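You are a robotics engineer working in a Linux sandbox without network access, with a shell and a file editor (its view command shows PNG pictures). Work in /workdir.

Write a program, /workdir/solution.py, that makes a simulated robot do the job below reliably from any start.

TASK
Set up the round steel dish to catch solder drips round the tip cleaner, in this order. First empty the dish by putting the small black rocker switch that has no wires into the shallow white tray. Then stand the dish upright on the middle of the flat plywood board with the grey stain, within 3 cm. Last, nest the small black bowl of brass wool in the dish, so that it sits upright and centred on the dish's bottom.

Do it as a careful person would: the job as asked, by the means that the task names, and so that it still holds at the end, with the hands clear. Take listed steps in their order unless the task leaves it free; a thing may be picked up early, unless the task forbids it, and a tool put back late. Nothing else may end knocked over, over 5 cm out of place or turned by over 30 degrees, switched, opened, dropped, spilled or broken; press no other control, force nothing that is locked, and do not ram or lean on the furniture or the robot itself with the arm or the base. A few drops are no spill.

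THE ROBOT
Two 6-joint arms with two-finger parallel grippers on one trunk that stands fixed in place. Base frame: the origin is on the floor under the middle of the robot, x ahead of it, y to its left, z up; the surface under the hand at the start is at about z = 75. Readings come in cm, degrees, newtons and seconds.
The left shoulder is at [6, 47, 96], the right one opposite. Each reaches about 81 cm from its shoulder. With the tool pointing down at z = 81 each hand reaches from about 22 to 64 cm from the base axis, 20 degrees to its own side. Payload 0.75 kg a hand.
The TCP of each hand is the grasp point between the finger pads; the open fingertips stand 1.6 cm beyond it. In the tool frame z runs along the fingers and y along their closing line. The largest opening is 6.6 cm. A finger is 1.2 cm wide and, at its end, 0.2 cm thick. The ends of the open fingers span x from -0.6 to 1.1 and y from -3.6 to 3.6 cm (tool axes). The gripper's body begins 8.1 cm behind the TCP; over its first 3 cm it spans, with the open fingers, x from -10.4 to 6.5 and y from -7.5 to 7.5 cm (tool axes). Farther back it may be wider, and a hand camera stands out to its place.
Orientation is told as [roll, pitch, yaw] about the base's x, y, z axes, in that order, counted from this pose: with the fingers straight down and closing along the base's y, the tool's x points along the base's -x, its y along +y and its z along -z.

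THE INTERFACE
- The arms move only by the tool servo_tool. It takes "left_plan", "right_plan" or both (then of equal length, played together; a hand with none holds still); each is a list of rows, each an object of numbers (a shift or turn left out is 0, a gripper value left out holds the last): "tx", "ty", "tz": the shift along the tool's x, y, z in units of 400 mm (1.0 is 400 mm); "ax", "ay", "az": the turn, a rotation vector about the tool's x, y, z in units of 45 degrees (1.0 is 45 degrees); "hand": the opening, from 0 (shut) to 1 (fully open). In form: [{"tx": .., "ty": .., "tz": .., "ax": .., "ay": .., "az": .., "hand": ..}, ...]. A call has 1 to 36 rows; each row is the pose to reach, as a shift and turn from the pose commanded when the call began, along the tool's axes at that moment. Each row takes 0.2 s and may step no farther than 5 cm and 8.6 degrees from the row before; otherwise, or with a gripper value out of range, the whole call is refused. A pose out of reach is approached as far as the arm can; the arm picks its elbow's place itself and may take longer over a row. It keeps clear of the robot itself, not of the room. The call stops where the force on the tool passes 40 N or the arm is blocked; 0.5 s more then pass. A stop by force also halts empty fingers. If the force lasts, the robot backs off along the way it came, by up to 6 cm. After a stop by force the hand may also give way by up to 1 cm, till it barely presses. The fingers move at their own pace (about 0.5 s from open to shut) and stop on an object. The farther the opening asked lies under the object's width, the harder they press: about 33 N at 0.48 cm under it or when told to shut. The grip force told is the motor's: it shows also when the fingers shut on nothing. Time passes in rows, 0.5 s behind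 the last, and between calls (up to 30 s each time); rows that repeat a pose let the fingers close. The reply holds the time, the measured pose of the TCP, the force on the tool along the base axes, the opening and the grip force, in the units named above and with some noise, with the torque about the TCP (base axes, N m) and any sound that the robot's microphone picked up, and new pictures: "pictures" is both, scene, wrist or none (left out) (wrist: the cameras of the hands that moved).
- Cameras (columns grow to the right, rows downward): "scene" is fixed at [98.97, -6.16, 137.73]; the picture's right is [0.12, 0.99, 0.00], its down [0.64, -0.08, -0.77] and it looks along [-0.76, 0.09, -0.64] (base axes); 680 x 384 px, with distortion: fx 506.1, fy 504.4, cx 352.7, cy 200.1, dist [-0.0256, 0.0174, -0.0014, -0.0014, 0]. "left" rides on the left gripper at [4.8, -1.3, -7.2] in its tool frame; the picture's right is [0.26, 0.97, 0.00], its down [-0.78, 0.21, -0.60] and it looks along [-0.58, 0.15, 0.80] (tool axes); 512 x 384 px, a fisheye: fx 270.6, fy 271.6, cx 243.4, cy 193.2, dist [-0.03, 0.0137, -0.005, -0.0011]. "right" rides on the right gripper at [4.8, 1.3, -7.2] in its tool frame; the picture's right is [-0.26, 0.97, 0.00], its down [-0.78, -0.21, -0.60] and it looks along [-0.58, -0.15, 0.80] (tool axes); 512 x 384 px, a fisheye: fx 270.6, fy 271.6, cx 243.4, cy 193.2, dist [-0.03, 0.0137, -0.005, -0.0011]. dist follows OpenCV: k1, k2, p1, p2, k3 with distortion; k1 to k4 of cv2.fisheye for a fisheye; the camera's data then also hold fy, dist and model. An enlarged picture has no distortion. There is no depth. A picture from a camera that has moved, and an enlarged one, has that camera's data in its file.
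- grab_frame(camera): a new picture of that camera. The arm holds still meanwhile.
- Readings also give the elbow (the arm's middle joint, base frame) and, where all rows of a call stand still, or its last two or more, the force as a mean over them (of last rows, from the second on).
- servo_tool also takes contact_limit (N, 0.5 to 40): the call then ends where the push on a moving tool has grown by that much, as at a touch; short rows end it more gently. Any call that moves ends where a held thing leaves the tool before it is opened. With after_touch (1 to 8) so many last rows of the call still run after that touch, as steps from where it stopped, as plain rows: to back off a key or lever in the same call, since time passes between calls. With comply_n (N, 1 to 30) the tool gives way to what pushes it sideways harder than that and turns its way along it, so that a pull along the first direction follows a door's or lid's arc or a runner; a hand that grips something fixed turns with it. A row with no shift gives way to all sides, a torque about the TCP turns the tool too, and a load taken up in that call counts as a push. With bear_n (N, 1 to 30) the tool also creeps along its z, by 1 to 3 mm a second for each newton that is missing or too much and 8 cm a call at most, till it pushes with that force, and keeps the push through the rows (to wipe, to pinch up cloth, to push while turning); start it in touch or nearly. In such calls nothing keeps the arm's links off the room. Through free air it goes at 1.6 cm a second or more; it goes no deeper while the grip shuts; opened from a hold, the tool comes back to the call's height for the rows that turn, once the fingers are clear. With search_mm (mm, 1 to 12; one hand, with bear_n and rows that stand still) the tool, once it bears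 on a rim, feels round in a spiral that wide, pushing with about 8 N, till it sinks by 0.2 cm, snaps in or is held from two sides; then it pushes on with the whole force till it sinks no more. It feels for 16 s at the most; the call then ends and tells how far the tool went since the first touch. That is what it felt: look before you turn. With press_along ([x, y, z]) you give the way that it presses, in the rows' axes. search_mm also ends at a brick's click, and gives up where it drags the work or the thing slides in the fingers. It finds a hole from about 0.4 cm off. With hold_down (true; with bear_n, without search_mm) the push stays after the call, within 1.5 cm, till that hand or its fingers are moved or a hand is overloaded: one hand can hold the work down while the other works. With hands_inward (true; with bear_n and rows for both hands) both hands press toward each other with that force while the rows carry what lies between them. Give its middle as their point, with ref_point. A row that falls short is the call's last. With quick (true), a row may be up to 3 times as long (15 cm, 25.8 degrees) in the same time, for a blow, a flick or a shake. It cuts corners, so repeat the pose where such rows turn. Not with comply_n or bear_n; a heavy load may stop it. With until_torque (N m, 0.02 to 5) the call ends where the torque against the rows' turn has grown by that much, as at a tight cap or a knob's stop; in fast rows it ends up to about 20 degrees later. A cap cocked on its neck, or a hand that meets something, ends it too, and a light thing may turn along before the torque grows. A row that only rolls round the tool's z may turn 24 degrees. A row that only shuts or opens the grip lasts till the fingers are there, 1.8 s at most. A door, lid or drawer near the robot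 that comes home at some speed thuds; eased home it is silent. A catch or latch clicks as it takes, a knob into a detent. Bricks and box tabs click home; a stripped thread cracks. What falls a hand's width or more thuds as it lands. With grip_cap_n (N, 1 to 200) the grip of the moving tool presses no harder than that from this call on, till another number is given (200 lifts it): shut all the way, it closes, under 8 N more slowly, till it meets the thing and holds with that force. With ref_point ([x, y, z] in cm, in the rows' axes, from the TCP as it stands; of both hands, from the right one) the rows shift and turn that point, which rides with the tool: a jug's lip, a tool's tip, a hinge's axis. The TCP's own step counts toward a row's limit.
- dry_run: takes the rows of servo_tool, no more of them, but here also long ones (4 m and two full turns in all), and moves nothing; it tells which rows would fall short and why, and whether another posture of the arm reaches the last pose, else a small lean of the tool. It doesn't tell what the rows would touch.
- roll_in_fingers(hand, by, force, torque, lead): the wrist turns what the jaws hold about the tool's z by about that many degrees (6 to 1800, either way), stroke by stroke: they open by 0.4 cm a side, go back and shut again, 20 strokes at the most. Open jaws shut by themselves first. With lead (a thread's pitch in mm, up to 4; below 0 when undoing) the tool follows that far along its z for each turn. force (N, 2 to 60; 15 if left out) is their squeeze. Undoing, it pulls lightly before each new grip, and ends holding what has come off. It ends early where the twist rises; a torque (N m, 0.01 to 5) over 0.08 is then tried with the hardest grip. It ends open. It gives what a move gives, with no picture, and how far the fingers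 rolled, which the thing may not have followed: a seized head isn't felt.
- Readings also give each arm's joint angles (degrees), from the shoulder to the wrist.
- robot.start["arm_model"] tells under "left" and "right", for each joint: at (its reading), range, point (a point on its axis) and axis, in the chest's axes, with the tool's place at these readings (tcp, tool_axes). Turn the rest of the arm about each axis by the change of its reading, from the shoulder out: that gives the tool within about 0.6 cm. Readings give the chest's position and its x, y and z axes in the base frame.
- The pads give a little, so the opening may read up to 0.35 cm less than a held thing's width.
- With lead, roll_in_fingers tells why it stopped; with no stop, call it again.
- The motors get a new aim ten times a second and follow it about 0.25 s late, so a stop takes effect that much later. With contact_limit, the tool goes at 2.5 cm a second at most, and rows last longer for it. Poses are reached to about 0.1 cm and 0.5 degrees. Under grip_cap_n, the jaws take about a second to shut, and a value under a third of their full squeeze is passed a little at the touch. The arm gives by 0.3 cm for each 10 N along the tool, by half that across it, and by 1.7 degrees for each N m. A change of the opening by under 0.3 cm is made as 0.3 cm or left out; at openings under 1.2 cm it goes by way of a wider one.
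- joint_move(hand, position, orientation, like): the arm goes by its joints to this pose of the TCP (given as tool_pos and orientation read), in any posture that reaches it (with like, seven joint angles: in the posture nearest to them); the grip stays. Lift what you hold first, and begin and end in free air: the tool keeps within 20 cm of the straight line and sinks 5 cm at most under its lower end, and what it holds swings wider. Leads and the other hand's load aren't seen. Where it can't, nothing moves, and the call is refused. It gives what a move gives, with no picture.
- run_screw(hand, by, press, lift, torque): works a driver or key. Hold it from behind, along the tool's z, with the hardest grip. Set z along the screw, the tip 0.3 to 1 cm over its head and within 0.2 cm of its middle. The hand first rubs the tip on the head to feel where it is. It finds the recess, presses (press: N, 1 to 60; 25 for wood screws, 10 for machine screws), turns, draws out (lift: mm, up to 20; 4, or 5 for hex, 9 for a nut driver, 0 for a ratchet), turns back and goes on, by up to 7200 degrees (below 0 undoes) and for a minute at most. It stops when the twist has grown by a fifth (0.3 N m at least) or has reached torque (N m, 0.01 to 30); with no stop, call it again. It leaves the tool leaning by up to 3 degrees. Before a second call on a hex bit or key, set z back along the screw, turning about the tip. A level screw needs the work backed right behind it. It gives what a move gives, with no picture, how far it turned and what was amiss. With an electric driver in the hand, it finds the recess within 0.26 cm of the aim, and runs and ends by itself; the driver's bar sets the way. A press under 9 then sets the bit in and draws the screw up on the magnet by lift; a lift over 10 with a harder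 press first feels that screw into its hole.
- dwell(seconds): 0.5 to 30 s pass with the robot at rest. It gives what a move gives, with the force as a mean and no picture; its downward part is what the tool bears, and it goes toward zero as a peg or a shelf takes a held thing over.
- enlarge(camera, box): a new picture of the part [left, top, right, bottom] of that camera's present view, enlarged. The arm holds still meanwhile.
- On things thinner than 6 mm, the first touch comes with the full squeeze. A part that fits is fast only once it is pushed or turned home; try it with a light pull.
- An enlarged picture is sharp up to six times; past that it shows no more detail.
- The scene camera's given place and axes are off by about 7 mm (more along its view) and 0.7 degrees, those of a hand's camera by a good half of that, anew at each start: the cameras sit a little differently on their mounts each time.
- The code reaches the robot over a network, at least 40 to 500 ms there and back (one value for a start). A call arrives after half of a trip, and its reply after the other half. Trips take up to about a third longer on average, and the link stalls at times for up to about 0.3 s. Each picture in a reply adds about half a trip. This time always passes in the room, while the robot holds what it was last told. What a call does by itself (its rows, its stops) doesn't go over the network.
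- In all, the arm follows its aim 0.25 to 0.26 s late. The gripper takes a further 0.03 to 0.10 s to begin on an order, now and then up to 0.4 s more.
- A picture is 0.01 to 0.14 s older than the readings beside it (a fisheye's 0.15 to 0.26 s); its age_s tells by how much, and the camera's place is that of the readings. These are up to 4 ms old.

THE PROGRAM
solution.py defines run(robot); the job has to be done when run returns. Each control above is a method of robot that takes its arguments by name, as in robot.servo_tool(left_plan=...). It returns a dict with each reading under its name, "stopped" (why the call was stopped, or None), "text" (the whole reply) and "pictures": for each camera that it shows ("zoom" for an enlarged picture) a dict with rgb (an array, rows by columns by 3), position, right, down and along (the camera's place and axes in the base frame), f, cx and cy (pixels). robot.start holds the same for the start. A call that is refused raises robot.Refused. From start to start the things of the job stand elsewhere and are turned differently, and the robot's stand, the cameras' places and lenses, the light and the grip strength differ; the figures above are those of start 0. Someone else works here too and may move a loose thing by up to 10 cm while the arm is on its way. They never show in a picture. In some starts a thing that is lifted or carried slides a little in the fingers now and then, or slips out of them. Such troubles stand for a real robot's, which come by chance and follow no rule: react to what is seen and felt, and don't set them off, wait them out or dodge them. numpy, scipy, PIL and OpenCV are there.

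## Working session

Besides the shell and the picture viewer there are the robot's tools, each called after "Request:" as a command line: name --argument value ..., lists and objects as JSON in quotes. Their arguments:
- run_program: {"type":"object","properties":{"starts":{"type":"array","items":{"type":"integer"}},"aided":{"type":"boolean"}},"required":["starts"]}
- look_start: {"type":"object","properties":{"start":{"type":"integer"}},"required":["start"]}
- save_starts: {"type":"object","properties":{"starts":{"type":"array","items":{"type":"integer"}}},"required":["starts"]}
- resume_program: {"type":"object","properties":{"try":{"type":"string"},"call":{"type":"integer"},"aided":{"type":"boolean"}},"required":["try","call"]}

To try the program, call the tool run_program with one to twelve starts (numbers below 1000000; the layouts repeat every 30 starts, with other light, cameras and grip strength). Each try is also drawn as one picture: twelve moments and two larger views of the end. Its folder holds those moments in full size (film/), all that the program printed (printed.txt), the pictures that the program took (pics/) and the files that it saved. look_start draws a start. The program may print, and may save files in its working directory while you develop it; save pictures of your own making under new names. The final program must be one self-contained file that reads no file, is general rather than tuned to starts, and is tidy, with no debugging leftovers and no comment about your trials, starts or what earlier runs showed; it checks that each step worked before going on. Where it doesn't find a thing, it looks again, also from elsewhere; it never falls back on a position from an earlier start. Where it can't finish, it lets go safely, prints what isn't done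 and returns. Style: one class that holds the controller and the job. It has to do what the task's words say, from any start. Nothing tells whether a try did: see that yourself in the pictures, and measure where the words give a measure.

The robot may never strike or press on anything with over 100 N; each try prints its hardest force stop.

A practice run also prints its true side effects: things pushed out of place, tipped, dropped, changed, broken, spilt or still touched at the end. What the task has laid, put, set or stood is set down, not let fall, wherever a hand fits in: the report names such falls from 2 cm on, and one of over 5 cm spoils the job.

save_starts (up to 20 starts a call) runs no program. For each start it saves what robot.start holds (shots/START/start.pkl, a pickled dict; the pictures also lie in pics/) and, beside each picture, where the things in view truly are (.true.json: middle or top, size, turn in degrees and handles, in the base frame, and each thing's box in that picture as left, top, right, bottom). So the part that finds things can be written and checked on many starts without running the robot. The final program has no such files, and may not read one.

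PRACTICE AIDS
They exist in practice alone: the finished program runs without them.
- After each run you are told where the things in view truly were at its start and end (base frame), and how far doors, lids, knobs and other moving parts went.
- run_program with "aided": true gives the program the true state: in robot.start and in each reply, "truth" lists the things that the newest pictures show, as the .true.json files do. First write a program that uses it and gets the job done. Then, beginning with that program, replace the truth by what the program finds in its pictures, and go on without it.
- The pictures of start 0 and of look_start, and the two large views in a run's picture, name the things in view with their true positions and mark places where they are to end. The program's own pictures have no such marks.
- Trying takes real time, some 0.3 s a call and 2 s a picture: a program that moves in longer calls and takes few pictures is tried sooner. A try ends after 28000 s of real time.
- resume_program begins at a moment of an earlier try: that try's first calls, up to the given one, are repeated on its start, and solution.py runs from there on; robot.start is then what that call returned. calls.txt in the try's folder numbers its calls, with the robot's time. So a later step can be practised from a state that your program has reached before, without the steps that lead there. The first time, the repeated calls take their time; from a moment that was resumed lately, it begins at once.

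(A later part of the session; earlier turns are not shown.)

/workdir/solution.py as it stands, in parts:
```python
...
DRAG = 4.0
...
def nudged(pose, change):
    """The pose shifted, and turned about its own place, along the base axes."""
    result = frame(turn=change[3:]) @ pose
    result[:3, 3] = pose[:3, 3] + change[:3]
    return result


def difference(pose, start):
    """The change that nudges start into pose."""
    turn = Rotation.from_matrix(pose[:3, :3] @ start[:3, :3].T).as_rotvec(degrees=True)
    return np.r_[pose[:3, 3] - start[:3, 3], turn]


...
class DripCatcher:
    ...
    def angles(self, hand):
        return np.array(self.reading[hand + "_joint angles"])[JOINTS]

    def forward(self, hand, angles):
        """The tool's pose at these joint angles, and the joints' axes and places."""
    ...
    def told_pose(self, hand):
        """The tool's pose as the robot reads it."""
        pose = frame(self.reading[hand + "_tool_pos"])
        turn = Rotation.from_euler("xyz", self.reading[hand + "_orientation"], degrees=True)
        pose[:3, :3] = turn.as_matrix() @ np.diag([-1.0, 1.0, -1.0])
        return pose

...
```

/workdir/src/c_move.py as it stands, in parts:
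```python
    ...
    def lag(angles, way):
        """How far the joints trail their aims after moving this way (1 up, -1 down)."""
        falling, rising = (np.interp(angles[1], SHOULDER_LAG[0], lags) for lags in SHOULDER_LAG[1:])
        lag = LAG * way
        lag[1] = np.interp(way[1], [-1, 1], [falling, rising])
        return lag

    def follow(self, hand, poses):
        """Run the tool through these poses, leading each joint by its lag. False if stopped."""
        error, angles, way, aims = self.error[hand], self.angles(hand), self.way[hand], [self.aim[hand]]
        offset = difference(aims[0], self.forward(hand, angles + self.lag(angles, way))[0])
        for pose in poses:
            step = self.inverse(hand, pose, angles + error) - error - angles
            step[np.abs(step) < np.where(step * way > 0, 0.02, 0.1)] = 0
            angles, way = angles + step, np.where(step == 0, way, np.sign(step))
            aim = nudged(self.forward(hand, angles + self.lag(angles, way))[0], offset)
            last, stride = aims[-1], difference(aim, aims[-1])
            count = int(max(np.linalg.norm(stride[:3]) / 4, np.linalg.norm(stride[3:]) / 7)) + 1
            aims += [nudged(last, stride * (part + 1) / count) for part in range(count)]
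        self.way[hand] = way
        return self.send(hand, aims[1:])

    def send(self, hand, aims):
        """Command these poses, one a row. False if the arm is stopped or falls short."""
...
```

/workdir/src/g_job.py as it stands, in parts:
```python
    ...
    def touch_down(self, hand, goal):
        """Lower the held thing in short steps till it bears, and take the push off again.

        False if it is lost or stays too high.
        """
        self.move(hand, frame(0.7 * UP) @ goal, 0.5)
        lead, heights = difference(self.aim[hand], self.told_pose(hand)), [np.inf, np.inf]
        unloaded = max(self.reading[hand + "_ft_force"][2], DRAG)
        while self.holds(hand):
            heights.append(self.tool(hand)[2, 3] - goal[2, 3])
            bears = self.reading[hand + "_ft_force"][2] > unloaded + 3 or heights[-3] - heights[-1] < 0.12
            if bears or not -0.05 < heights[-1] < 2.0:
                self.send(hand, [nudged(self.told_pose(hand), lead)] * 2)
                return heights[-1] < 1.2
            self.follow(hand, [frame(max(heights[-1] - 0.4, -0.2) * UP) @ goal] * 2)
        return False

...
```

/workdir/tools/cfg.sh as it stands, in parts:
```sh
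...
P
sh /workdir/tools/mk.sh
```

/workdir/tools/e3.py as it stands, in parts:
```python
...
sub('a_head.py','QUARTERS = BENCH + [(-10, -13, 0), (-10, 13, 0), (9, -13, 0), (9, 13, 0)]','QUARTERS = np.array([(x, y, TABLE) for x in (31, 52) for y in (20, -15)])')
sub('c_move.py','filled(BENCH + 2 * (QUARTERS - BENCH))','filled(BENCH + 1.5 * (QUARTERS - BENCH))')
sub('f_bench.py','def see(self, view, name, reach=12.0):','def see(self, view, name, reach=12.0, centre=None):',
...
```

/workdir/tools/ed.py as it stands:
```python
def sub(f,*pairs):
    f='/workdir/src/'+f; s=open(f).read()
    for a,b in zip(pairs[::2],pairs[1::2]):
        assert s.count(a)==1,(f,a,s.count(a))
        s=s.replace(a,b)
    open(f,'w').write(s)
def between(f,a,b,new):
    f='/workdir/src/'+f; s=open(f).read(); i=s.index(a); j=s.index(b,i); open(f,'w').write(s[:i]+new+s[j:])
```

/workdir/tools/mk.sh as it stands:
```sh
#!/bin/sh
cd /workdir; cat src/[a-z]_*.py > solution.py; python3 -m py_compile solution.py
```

```bash
cd /workdir; for d in runs/042_*; do echo "${d##*_}: $(grep -h " touch " $d/dev.txt | sed 's/err.*//; s/.*touch True//' | tr '\n' '|')"; done; grep -B3 -A6 " touch " runs/042_start{88,66,96}/dev.txt | grep -i "move" | cut -c1-170 | head -30; grep -n "" runs/042_start88/dev.txt | sed -n '/PLAN dish/,/PLAN bowl/p' | tail -22 | cut -c1-170
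```

```text
start103:  0.65(6) 0.18(8) 0.12(11) | 0.74(5) 0.43(5) 0.25(6) 0.22(9) | 0.88(6) 0.51(5) 0.22(6) 0.20(10) |
start108:  0.95(6) 0.58(7) 0.03(4) -0.05(9) | 0.86(-7) 0.43(-7) 0.28(4) 0.28(6) 0.28(10) | 0.74(4) 0.56(5) 0.19(5) 0.11(9) |
start118:  0.79(8) 0.78(12) | 0.76(2) 0.64(6) 0.66(10) | 0.87(4) 0.40(4) 0.28(8) |
start25:  0.45(4) 0.19(7) | 0.68(3) 0.26(6) 0.04(9) | 1.10(5) 0.76(6) 0.31(5) 0.08(6) 0.06(11) |
start28:  0.85(5) 0.41(4) 0.27(10) | 0.72(4) 0.49(4) 0.33(7) 0.32(8) | 0.72(3) 0.33(5) 0.15(7) |
start58:  0.63(4) 0.35(7) 0.32(12) | 0.86(4) 0.47(4) 0.45(8) | 0.82(4) 0.40(4) 0.21(9) |
start66:  0.24(5) 0.20(6) 0.20(7) | 1.04(5) 0.51(3) 0.03(3) -0.01(6) -0.02(11) | 0.74(4) 0.32(5) 0.24(8) |
start73:  0.48(6) 0.05(7) 0.06(10) | 0.65(3) 0.11(4) 0.07(7) | 0.92(3) 0.32(5) 0.30(4) 0.29(5) | 0.65(5) 0.22(4) 0.12(5) 0.01(5) -0.13(6) | 0.83(4) 0.56(4) 0.24(6) 0.21(8) |
start75:  0.58(6) 0.10(6) -0.05(6) -0.05(6) | 0.87(4) 0.51(3) 0.31(6) 0.29(9) | 1.03(4) 0.80(5) 0.43(5) 0.12(6) 0.09(7) 0.08(6) |
start78:  0.99(8) 0.47(7) 0.05(10) 0.02(13) | 1.05(4) 0.47(-6) 0.38(4) 0.28(7) 0.28(8) | 0.80(6) 0.43(5) 0.15(8) 0.09(11) |
start88:  0.63(4) 0.33(4) 0.20(7) 0.20(11) | 1.04(5) 0.69(3) 0.30(5) 0.27(7) 0.27(5) | 0.90(5) 0.36(2) 0.22(8) |
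start96:  0.59(4) 0.39(6) 0.41(10) | 0.64(3) 0.48(8) | 0.74(5) 0.43(6) 0.21(9) |
runs/042_start88/dev.txt-  [57|19] move left [42.56 16.53 78.52] lean 28 err [-0.23  0.15 -0.07  0.3   0.35  0.2 ] q [  28.   43.   84.   33.   63. -120.] F [-9.4, 4.9, 4
runs/042_start88/dev.txt-  [63|19] move left [45.58 19.59 86.  ] lean 28 err [ 0.1   0.08  0.07  0.37  0.05 -0.29] q [  23.   38.   77.   30.   75. -119.] F [-1.0, -0.6, 
runs/042_start88/dev.txt-  [89|30] move left [32.5  -5.93 81.14] lean 21 err [ 0.08 -0.16  0.34 -0.55 -0.15 -0.02] q [ 65.  45.  71.  -8.  42. -32.] F [1.4, -2.3, 5.1] w 
runs/042_start88/dev.txt-  [96|30] move left [30.93 -4.62 86.  ] lean 22 err [-0.03  0.05 -0.16  0.05  0.09  0.12] q [ 66.  37.  77.  -8.  44. -32.] F [8.7, -19.0, -5.5] 
runs/042_start88/dev.txt-  [130|43] move right [37.39 -6.82 80.83] lean 12 err [-0.01  0.07  0.2   0.14 -0.17  0.05] q [51. 34. 90.  0. 42.  4.] F [2.1, 3.3, 4.7] w 6.02
runs/042_start88/dev.txt-  [135|43] move right [36.72 -7.81 86.  ] lean 12 err [-0.04  0.02 -0.02  0.23 -0.04  0.16] q [51. 28. 92.  0. 48.  3.] F [10.9, 14.1, -5.1] w 6.
runs/042_start66/dev.txt-  [71|26] move right [36.58  8.01 78.62] lean 28 err [-0.08 -0.2  -0.46 -0.34  0.31 -0.21] q [63. 51. 67. -5. 33.  2.] F [-8.9, -19.4, 5.3] w 1.9
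runs/042_start66/dev.txt-  [76|26] move right [34.72  4.68 86.  ] lean 29 err [-0.11  0.31  0.57  0.39 -0.19  0.71] q [63. 36. 79. -5. 35.  1.] F [9.3, 19.1, -5.1] w 3.98
runs/042_start66/dev.txt-  [104|37] move right [ 39.04 -10.18  81.12] lean 24 err [ 0.23  0.1   0.34  0.65 -0.68  0.01] q [ 41.  45.  72.  19.  73. -69.] F [4.6, 2.4, 4.8
runs/042_start66/dev.txt-  [111|37] move right [ 41.31 -11.29  86.  ] lean 24 err [-0.16 -0.01  0.01 -0.04  0.26  0.4 ] q [ 39.  43.  66.  18.  82. -68.] F [-3.3, -2.1, -
runs/042_start66/dev.txt-  [140|48] move right [ 34.27 -11.4   80.97] lean 4 err [ 0.09 -0.08  0.04 -0.21 -0.4   0.07] q [53. 30. 97. -3. 48.  2.] F [2.0, 3.5, 4.3] w 6.0
runs/042_start66/dev.txt-  [145|48] move right [ 34.28 -11.85  86.  ] lean 4 err [-0.13 -0.35 -0.19 -0.42  0.25  0.24] q [52. 25. 96. -2. 56.  0.] F [-1.4, -2.3, -7.6] w 
runs/042_start96/dev.txt-  [54|19] move right [36.76  8.31 78.58] lean 28 err [-0.17 -0.07 -0.11  0.05 -0.02 -0.01] q [63. 52. 66. -5. 33.  2.] F [-4.6, -7.1, 4.4] w 1.96
runs/042_start96/dev.txt-  [59|19] move right [34.74  4.78 86.  ] lean 28 err [ 0.23  0.23  0.53  0.83 -0.34 -0.17] q [63. 37. 78. -4. 36.  1.] F [9.7, 20.9, -6.0] w 3.95
runs/042_start96/dev.txt-  [95|32] move right [ 39.17 -10.98  81.31] lean 22 err [-0.09 -0.07 -0.06 -0.17  0.39 -0.33] q [ 41.  43.  77.  18.  70. -57.] F [-9.7, -9.2, 3.
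runs/042_start96/dev.txt-  [99|32] move right [ 40.86 -12.04  86.  ] lean 22 err [-0.12  0.09  0.06  0.15  0.25 -0.02] q [ 39.  40.  72.  17.  78. -56.] F [-1.9, -0.8, -8
runs/042_start96/dev.txt-  [169|56] move right [ 33.83 -11.22  80.82] lean 1 err [-0.12  0.19  0.04  0.22  0.16  0.45] q [54. 33. 93. -4. 54.  4.] F [-0.1, 1.7, 4.9] w 6.
runs/042_start96/dev.txt-  [174|56] move right [ 34.05 -11.25  86.  ] lean 1 err [-0.24 -0.3  -0.14 -0.59  0.57  0.16] q [54. 28. 91. -5. 62.  4.] F [-2.0, -0.5, -8.7] w 
82:  [86|29] hold dish 0.93/0.62 slid [-0.04 -0.32 -0.28  1.18  0.28 -0.18] tilt 1.0 off [-0.19  0.25  0.24] true tilt 1
83:  [86|29] see left board None 0.45/0.18
84:  [87|30] see scene board True 1.00/0.86 [37.67 -6.66 75.  ] tilt 0  off [-0.43  0.44 -0.  ] true tilt 0
85:  [88|30] trim True 1 err [-0.04 -0.08  0.05  0.4   0.58 -0.03] q [ 65.  44.  70.  -7.  45. -33.] F [-7.8, 19.1, 2.0] w 0.34
86:  [89|30] move left [32.5  -5.93 81.14] lean 21 err [ 0.08 -0.16  0.34 -0.55 -0.15 -0.02] q [ 65.  45.  71.  -8.  42. -32.] F [1.4, -2.3, 5.1] w 0.34
87:  [94|30] touch True 1.04(5) 0.69(3) 0.30(5) 0.27(7) 0.27(5) err [-0.02 -0.28  0.28 -0.4  -0.28 -0.33] q [ 65.  46.  71.  -8.  42. -32.] F [-4.8, 11.9, 5.3] w 0.34
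88:  [95|30] grip left 3.4000000000000004 200 -> 3.44 0.0
89:  [96|30] move left [30.93 -4.62 86.  ] lean 22 err [-0.03  0.05 -0.16  0.05  0.09  0.12] q [ 66.  37.  77.  -8.  44. -32.] F [8.7, -19.0, -5.5] w 3.44
90:  [97|30] grip left 6.6 200 -> 6.59 0.0
91:   ## truth dish [37.8, -6.8, 80.3] -> [37.8, -7.3, 78.8] tilt 0
92:  [98|31] see left board True 0.68/0.68 [37.74 -7.11 75.  ] tilt 0  off [-0.36 -0.01  0.  ] true tilt 0
93:  [98|31] see left dish True 1.00/0.90 [37.55 -6.87 77.06] tilt 0  off [-0.25  0.43  0.31] true tilt 0
94:  [98|31] DONE dish [-0.19  0.25  2.06]
95:  [99|32] see scene dish True 1.00/0.86 [37.57 -7.05 77.07] tilt 0  off [-0.23  0.25  0.32] true tilt 0
96:  [100|33] see scene bowl None 0.58/1.00 0.58/1.00 0.58/1.00
97:  [101|33] move left [ 25.93  30.28 101.98] lean 0 err [-0.09 -0.05  0.04 -0.61 -0.29 -0.17] q [ 39. -18. 117.   3.  79.  -2.] F [10.1, -8.9, 2.0] w 6.59
98:  [102|33] move right [ 51.89 -18.04  92.13] lean 6 err [-0.17 -0.07 -0.36 -0.23  0.84  0.35] q [32. 36. 64. -0. 74. -1.] F [-20.1, -12.1, -4.2] w 6.59
99:  [104|34] move right [ 25.93 -30.3  101.98] lean 0 err [ 0.14  0.11  0.41  0.33 -1.11  0.03] q [ 40. -18. 116.  -1.  80.   0.] F [10.1, 7.3, 3.0] w 6.59
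100:  [105|34] move left [45.03 -0.41 94.34] lean 28 err [ 0.05  0.1  -0.07  0.59  0.09  0.22] q [50. 36. 63.  3. 52. -1.] F [-14.1, 18.0, -3.0] w 6.59
101:  [107|35] move left [ 25.93  30.28 101.98] lean 0 err [ 0.11 -0.11  0.25 -0.81 -0.36 -0.27] q [ 39. -18. 116.   4.  80.  -2.] F [9.1, -10.0, 1.7] w 6.59
102:  [108|36] FALLEN True [ 57.1  -14.98  76.  ] tilt 0 [-0. -0.] off [-0.2   0.42  1.  ] true tilt 0 3.8s
103:  [108|36] PLAN bowl right q 0 lean 12 strain 0.3 gap 2.50 1.0s
```

```bash
cd /workdir; grep "calib" -A4 runs/042_start118/dev.txt | cut -c1-260; grep -B7 -A5 " touch " runs/042_start118/dev.txt | cut -c1-190 | sed 's/  */ /g' | head -44; echo; for d in runs/041_* runs/042_*; do grep -A3 " touch " $d/dev.txt | grep " move " | awk -v d=$d '{s=$0; sub(/.*err \[/,"",s); split(s,a," "); if (a[3]>1) print d,$0}' | cut -c1-220; done
```

```text
  [26|10] calib {'left': array([ 0.73, -0.33,  0.01, -3.01,  2.13,  1.4 ]), 'right': array([ 0.44, -0.27, -0.07,  0.69,  0.77, -0.09]), 'scene': array([-0.24,  0.33,  0.05, -0.39, -0.11,  0.74])} n {'board': 6, 'tray': 7, 'dish': 11, 'bowl': 9} 2.9s
  [26|10]    board off [-0.55  0.38  0.  ] true tilt 0
  [26|10]    tray off [-0.78  0.5   0.  ] true tilt 0
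  [26|10]    dish off [-0.69  0.62  0.05] true tilt 0
  [26|10]    bowl off [-0.41  0.53  0.  ] true tilt 0
 [48|18] move left [57.64 5.5 82.96] lean 28 err [ 0.07 -0.06 0.07 0.01 -0.01 -0.08] q [38. 56. 49. 1. 46. 3.] F [1.7, -0.8, -8.7] w 2.02
 [50|18] carry True [41.85 15.71 77.81] err [ 0.26 -0.21 3.05 -0.63 -1.18 -0.29] q [ 52. 39. 86. -28. 61. 116.] F [12.0, -13.3, -8.0] w 2.02
 [51|19] hold switch slid [0. 0. 0. 0. 0. 0.] tilt 1.3 off [0.01 1.08 0.89] true tilt 2
 [51|19] see left tray None 0.61/0.79 0.58/0.80 0.58/0.80
 [52|20] see scene tray True 1.00/0.80 [41.97 16.24 75. ] tilt 0 off [-0.83 0.54 0. ] true tilt 0
 [55|20] trim True 3 err [-0.05 0.06 -0.09 -0.23 -0.6 0.36] q [ 52. 39. 86. -28. 61. 116.] F [8.6, -10.3, -6.8] w 2.02
 [56|20] move left [41.85 15.71 78.51] lean 28 err [ 0.16 -0.03 0.09 0.07 -0.06 -0.27] q [ 51. 42. 86. -28. 59. 116.] F [-8.1, 8.2, 7.9] w 2.02
 [58|20] touch True 0.79(8) 0.78(12) err [ 0.31 -0.18 0.79 -0.22 -0.69 -0.19] q [ 51. 42. 85. -29. 59. 116.] F [-9.6, 9.1, 8.6] w 2.02
 [59|20] grip left 4.0 200 -> 4.03 0.0
 [60|20] move left [39.32 12.65 86. ] lean 28 err [ 0.07 0.21 -0.19 -0.33 -0.01 0.68] q [ 56. 36. 81. -25. 70. 115.] F [0.8, -0.5, -9.2] w 4.03
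 [61|20] grip left 6.6 200 -> 6.61 0.1
 ## truth switch [42.3, 14.9, 78.7] -> [42.4, 15.0, 76.5] tilt 0
 [62|21] see left tray True 0.48/1.00 0.71/1.00 [42.45 16.44 75.01] tilt 0 off [-0.45 0.84 0.01] true tilt 0
--
 [83|29] move left [52.18 6.51 81.9 ] lean 17 err [-0.19 0.15 -0.32 0.48 0.46 0.12] q [ 38. 53. 54. 11. 57. -70.] F [0.7, 0.0, -9.4] w 0.34
 [84|29] carry True [32.61 -5.93 80.14] err [ 0.29 0.08 1.25 0.26 -0.73 0.15] q [ 65. 46. 70. -9. 44. -31.] F [-7.1, 16.2, 1.9] w 0.31
 [85|30] hold dish 1.00/0.60 slid [ 0.13 -0.15 0.08 0.74 -2.5 -0.73] tilt 2.2 off [-0.37 0.4 0.61] true tilt 2
 [85|30] see left board None 0.45/0.21 0.45/0.21 0.45/0.21
 [86|31] see scene board True 1.00/0.84 [37.6 -6.68 75. ] tilt 0 off [-0.5 0.42 -0. ] true tilt 0
 [88|31] trim True 2 err [ 0.02 -0. 0.01 -2.67 1.44 -0.62] q [ 65. 46. 70. -8. 44. -33.] F [-2.7, 6.6, 2.7] w 0.31
 [89|31] move left [32.62 -6.23 80.9 ] lean 20 err [-0.01 0.13 0.06 -0.12 -0.14 0.07] q [ 66. 47. 68. -11. 46. -30.] F [-6.6, 20.0, 1.7] w 0.31
 [92|31] touch True 0.76(2) 0.64(6) 0.66(10) err [ 0.09 -0.33 0.67 -0.57 -0.3 -0.28] q [ 66. 48. 67. -11. 46. -30.] F [-7.5, 19.2, 2.5] w 0.31
 [93|31] grip left 3.4000000000000004 200 -> 3.39 0.1
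 [94|31] move left [31.16 -5.4 86. ] lean 21 err [ 0.06 0.05 0.01 -0.09 0.03 0.15] q [ 67. 40. 71. -11. 49. -30.] F [7.6, -16.4, -6.3] w 3.39
 [95|31] grip left 6.6 200 -> 6.61 0.1
 ## truth dish [38.2, -6.8, 79.4] -> [38.0, -7.6, 78.8] tilt 0
 [96|32] see left board None 0.57/0.62 0.57/0.62 0.57/0.62
--
 [113|39] hold bowl 0.98/0.74 slid [ 0.01 0.04 -0.03 0.13 -0.28 -0.07] tilt 0.3 off [-0.56 0.62 0.28] true tilt 0
 [114|40] see scene dish True 1.00/0.64 [38.24 -7.17 77.33] tilt 0 off [0.24 0.43 0.58] true tilt 0
 [115|40] carry True [37.78 -6.96 80.82] err [ 0.24 -0.05 5.01 0.07 -0.53 -0.12] q [51. 30. 87. -2. 50. 4.] F [13.2, 16.0, -4.3] w 6.1
 [116|41] hold bowl 0.96/0.72 slid [ 0.01 -0.07 -0.06 1.35 0.03 -0.64] tilt 1.8 off [-0.68 0.32 0.19] true tilt 0
 [116|41] see right dish True 0.83/0.35 [37.41 -7.22 76.87] tilt 0 off [-0.59 0.38 0.12] true tilt 0
 [117|41] trim True 1 err [ 0.09 0.04 -0.02 -1.48 -0.42 0.46] q [51. 30. 87. -1. 51. 4.] F [13.0, 14.5, -6.1] w 6.1
 [118|41] move right [37.46 -7.17 81.01] lean 12 err [-0.16 0.21 0.17 -0.08 0.52 0.25] q [51. 35. 89. 1. 44. 3.] F [1.8, 3.7, 4.2] w 6.08
 [121|41] touch True 0.87(4) 0.40(4) 0.28(8) err [ 0.15 0.07 0.28 0.31 -0.25 0.17] q [51. 35. 90. 1. 42. 3.] F [3.2, 3.2, 5.3] w 6.08
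 [122|41] grip right 6.6 200 -> 6.61 0.0
 [123|41] move right [36.89 -8.13 86. ] lean 12 err [-0.02 0.03 -0.12 0.45 -0.1 -0.1 ] q [51. 28. 92. 1. 48. 3.] F [7.5, 11.0, -5.7] w 6.61
 [124|41] grip right 6.6 200 -> 6.61 0.1
 ## truth bowl [38.7, -7.4, 84.0] -> [38.1, -7.4, 78.6] tilt 0
 [125|42] see right board True 0.79/0.59 [37.56 -6.69 75.01] tilt 0 off [-0.54 0.41 0.01] true tilt 0

runs/041_start73   [100|30] move left [39.38 -0.18 86.  ] lean 24 err [ 0.27 -0.45  2.19 -2.1  -1.46 -0.3 ] q [54. 34. 79.  5. 42. 35.] F [13.1, -18.4, -4.8] w 3.42
runs/042_start108   [90|30] move left [29.62 -6.42 86.  ] lean 19 err [ 0.36 -0.47  2.5  -2.31 -1.02  0.07] q [ 71.  39.  68. -14.  53. -43.] F [7.7, -17.9, -5.0] w 3.4
```

```bash
cd /workdir; python3 - <<'E'
import sys; sys.path.insert(0,'/workdir/tools')
from ed import *
sub('c_move.py','''    def follow(self, hand, poses):
''','''    def led(self, hand, angles, way):
        """The aim that brings an arm to these joint angles when it moves this way."""
        return self.forward(hand, angles + self.lag(angles, way))[0]

    def follow(self, hand, poses):
''','difference(aims[0], self.forward(hand, angles + self.lag(angles, way))[0])','difference(aims[0], self.led(hand, angles, way))',
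'nudged(self.forward(hand, angles + self.lag(angles, way))[0], offset)','nudged(self.led(hand, angles, way), offset)')
sub('g_job.py','''        lead, heights = difference(self.aim[hand], self.told_pose(hand)), [np.inf, np.inf]
        unloaded = max(self.reading[hand + "_ft_force"][2], DRAG)
''','''        offset = difference(self.aim[hand], self.led(hand, self.angles(hand), self.way[hand]))
        unloaded, heights = max(self.reading[hand + "_ft_force"][2], DRAG), [np.inf, np.inf]
''','''                self.send(hand, [nudged(self.told_pose(hand), lead)] * 2)
                return heights[-1] < 1.2
''','''                self.send(hand, [nudged(self.led(hand, self.angles(hand), self.way[hand]), offset)] * 2)
                return heights[-1] < 1.5
''')
E
sh tools/mk.sh; grep -n "def touch_down" -A17 solution.py | head -18; grep -n "def led" -B1 -A20 solution.py
```

```text
1126:    def touch_down(self, hand, goal):
1127-        """Lower the held thing in short steps till it bears, and take the push off again.
1128-
1129-        False if it is lost or stays too high.
1130-        """
1131-        self.move(hand, frame(0.7 * UP) @ goal, 0.5)
1132-        offset = difference(self.aim[hand], self.led(hand, self.angles(hand), self.way[hand]))
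1133-        unloaded, heights = max(self.reading[hand + "_ft_force"][2], DRAG), [np.inf, np.inf]
1134-        while self.holds(hand):
1135-            heights.append(self.tool(hand)[2, 3] - goal[2, 3])
1136-            bears = self.reading[hand + "_ft_force"][2] > unloaded + 3 or heights[-3] - heights[-1] < 0.12
1137-            if bears or not -0.05 < heights[-1] < 2.0:
1138-                self.send(hand, [nudged(self.led(hand, self.angles(hand), self.way[hand]), offset)] * 2)
1139-                return heights[-1] < 1.5
1140-            self.follow(hand, [frame(max(heights[-1] - 0.4, -0.2) * UP) @ goal] * 2)
1141-        return False
1142-
1143-    def release(self, hand):
286-
287:    def led(self, hand, angles, way):
288-        """The aim that brings an arm to these joint angles when it moves this way."""
289-        return self.forward(hand, angles + self.lag(angles, way))[0]
290-
291-    def follow(self, hand, poses):
292-        """Run the tool through these poses, leading each joint by its lag. False if stopped."""
293-        error, angles, way, aims = self.error[hand], self.angles(hand), self.way[hand], [self.aim[hand]]
294-        offset = difference(aims[0], self.led(hand, angles, way))
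295-        for pose in poses:
296-            step = self.inverse(hand, pose, angles + error) - error - angles
297-            step[np.abs(step) < np.where(step * way > 0, 0.02, 0.1)] = 0
298-            angles, way = angles + step, np.where(step == 0, way, np.sign(step))
299-            aim = nudged(self.led(hand, angles, way), offset)
300-            last, stride = aims[-1], difference(aim, aims[-1])
301-            count = int(max(np.linalg.norm(stride[:3]) / 4, np.linalg.norm(stride[3:]) / 7)) + 1
302-            aims += [nudged(last, stride * (part + 1) / count) for part in range(count)]
303-        self.way[hand] = way
304-        return self.send(hand, aims[1:])
305-
306-    def send(self, hand, aims):
307-        """Command these poses, one a row. False if the arm is stopped or falls short."""
```

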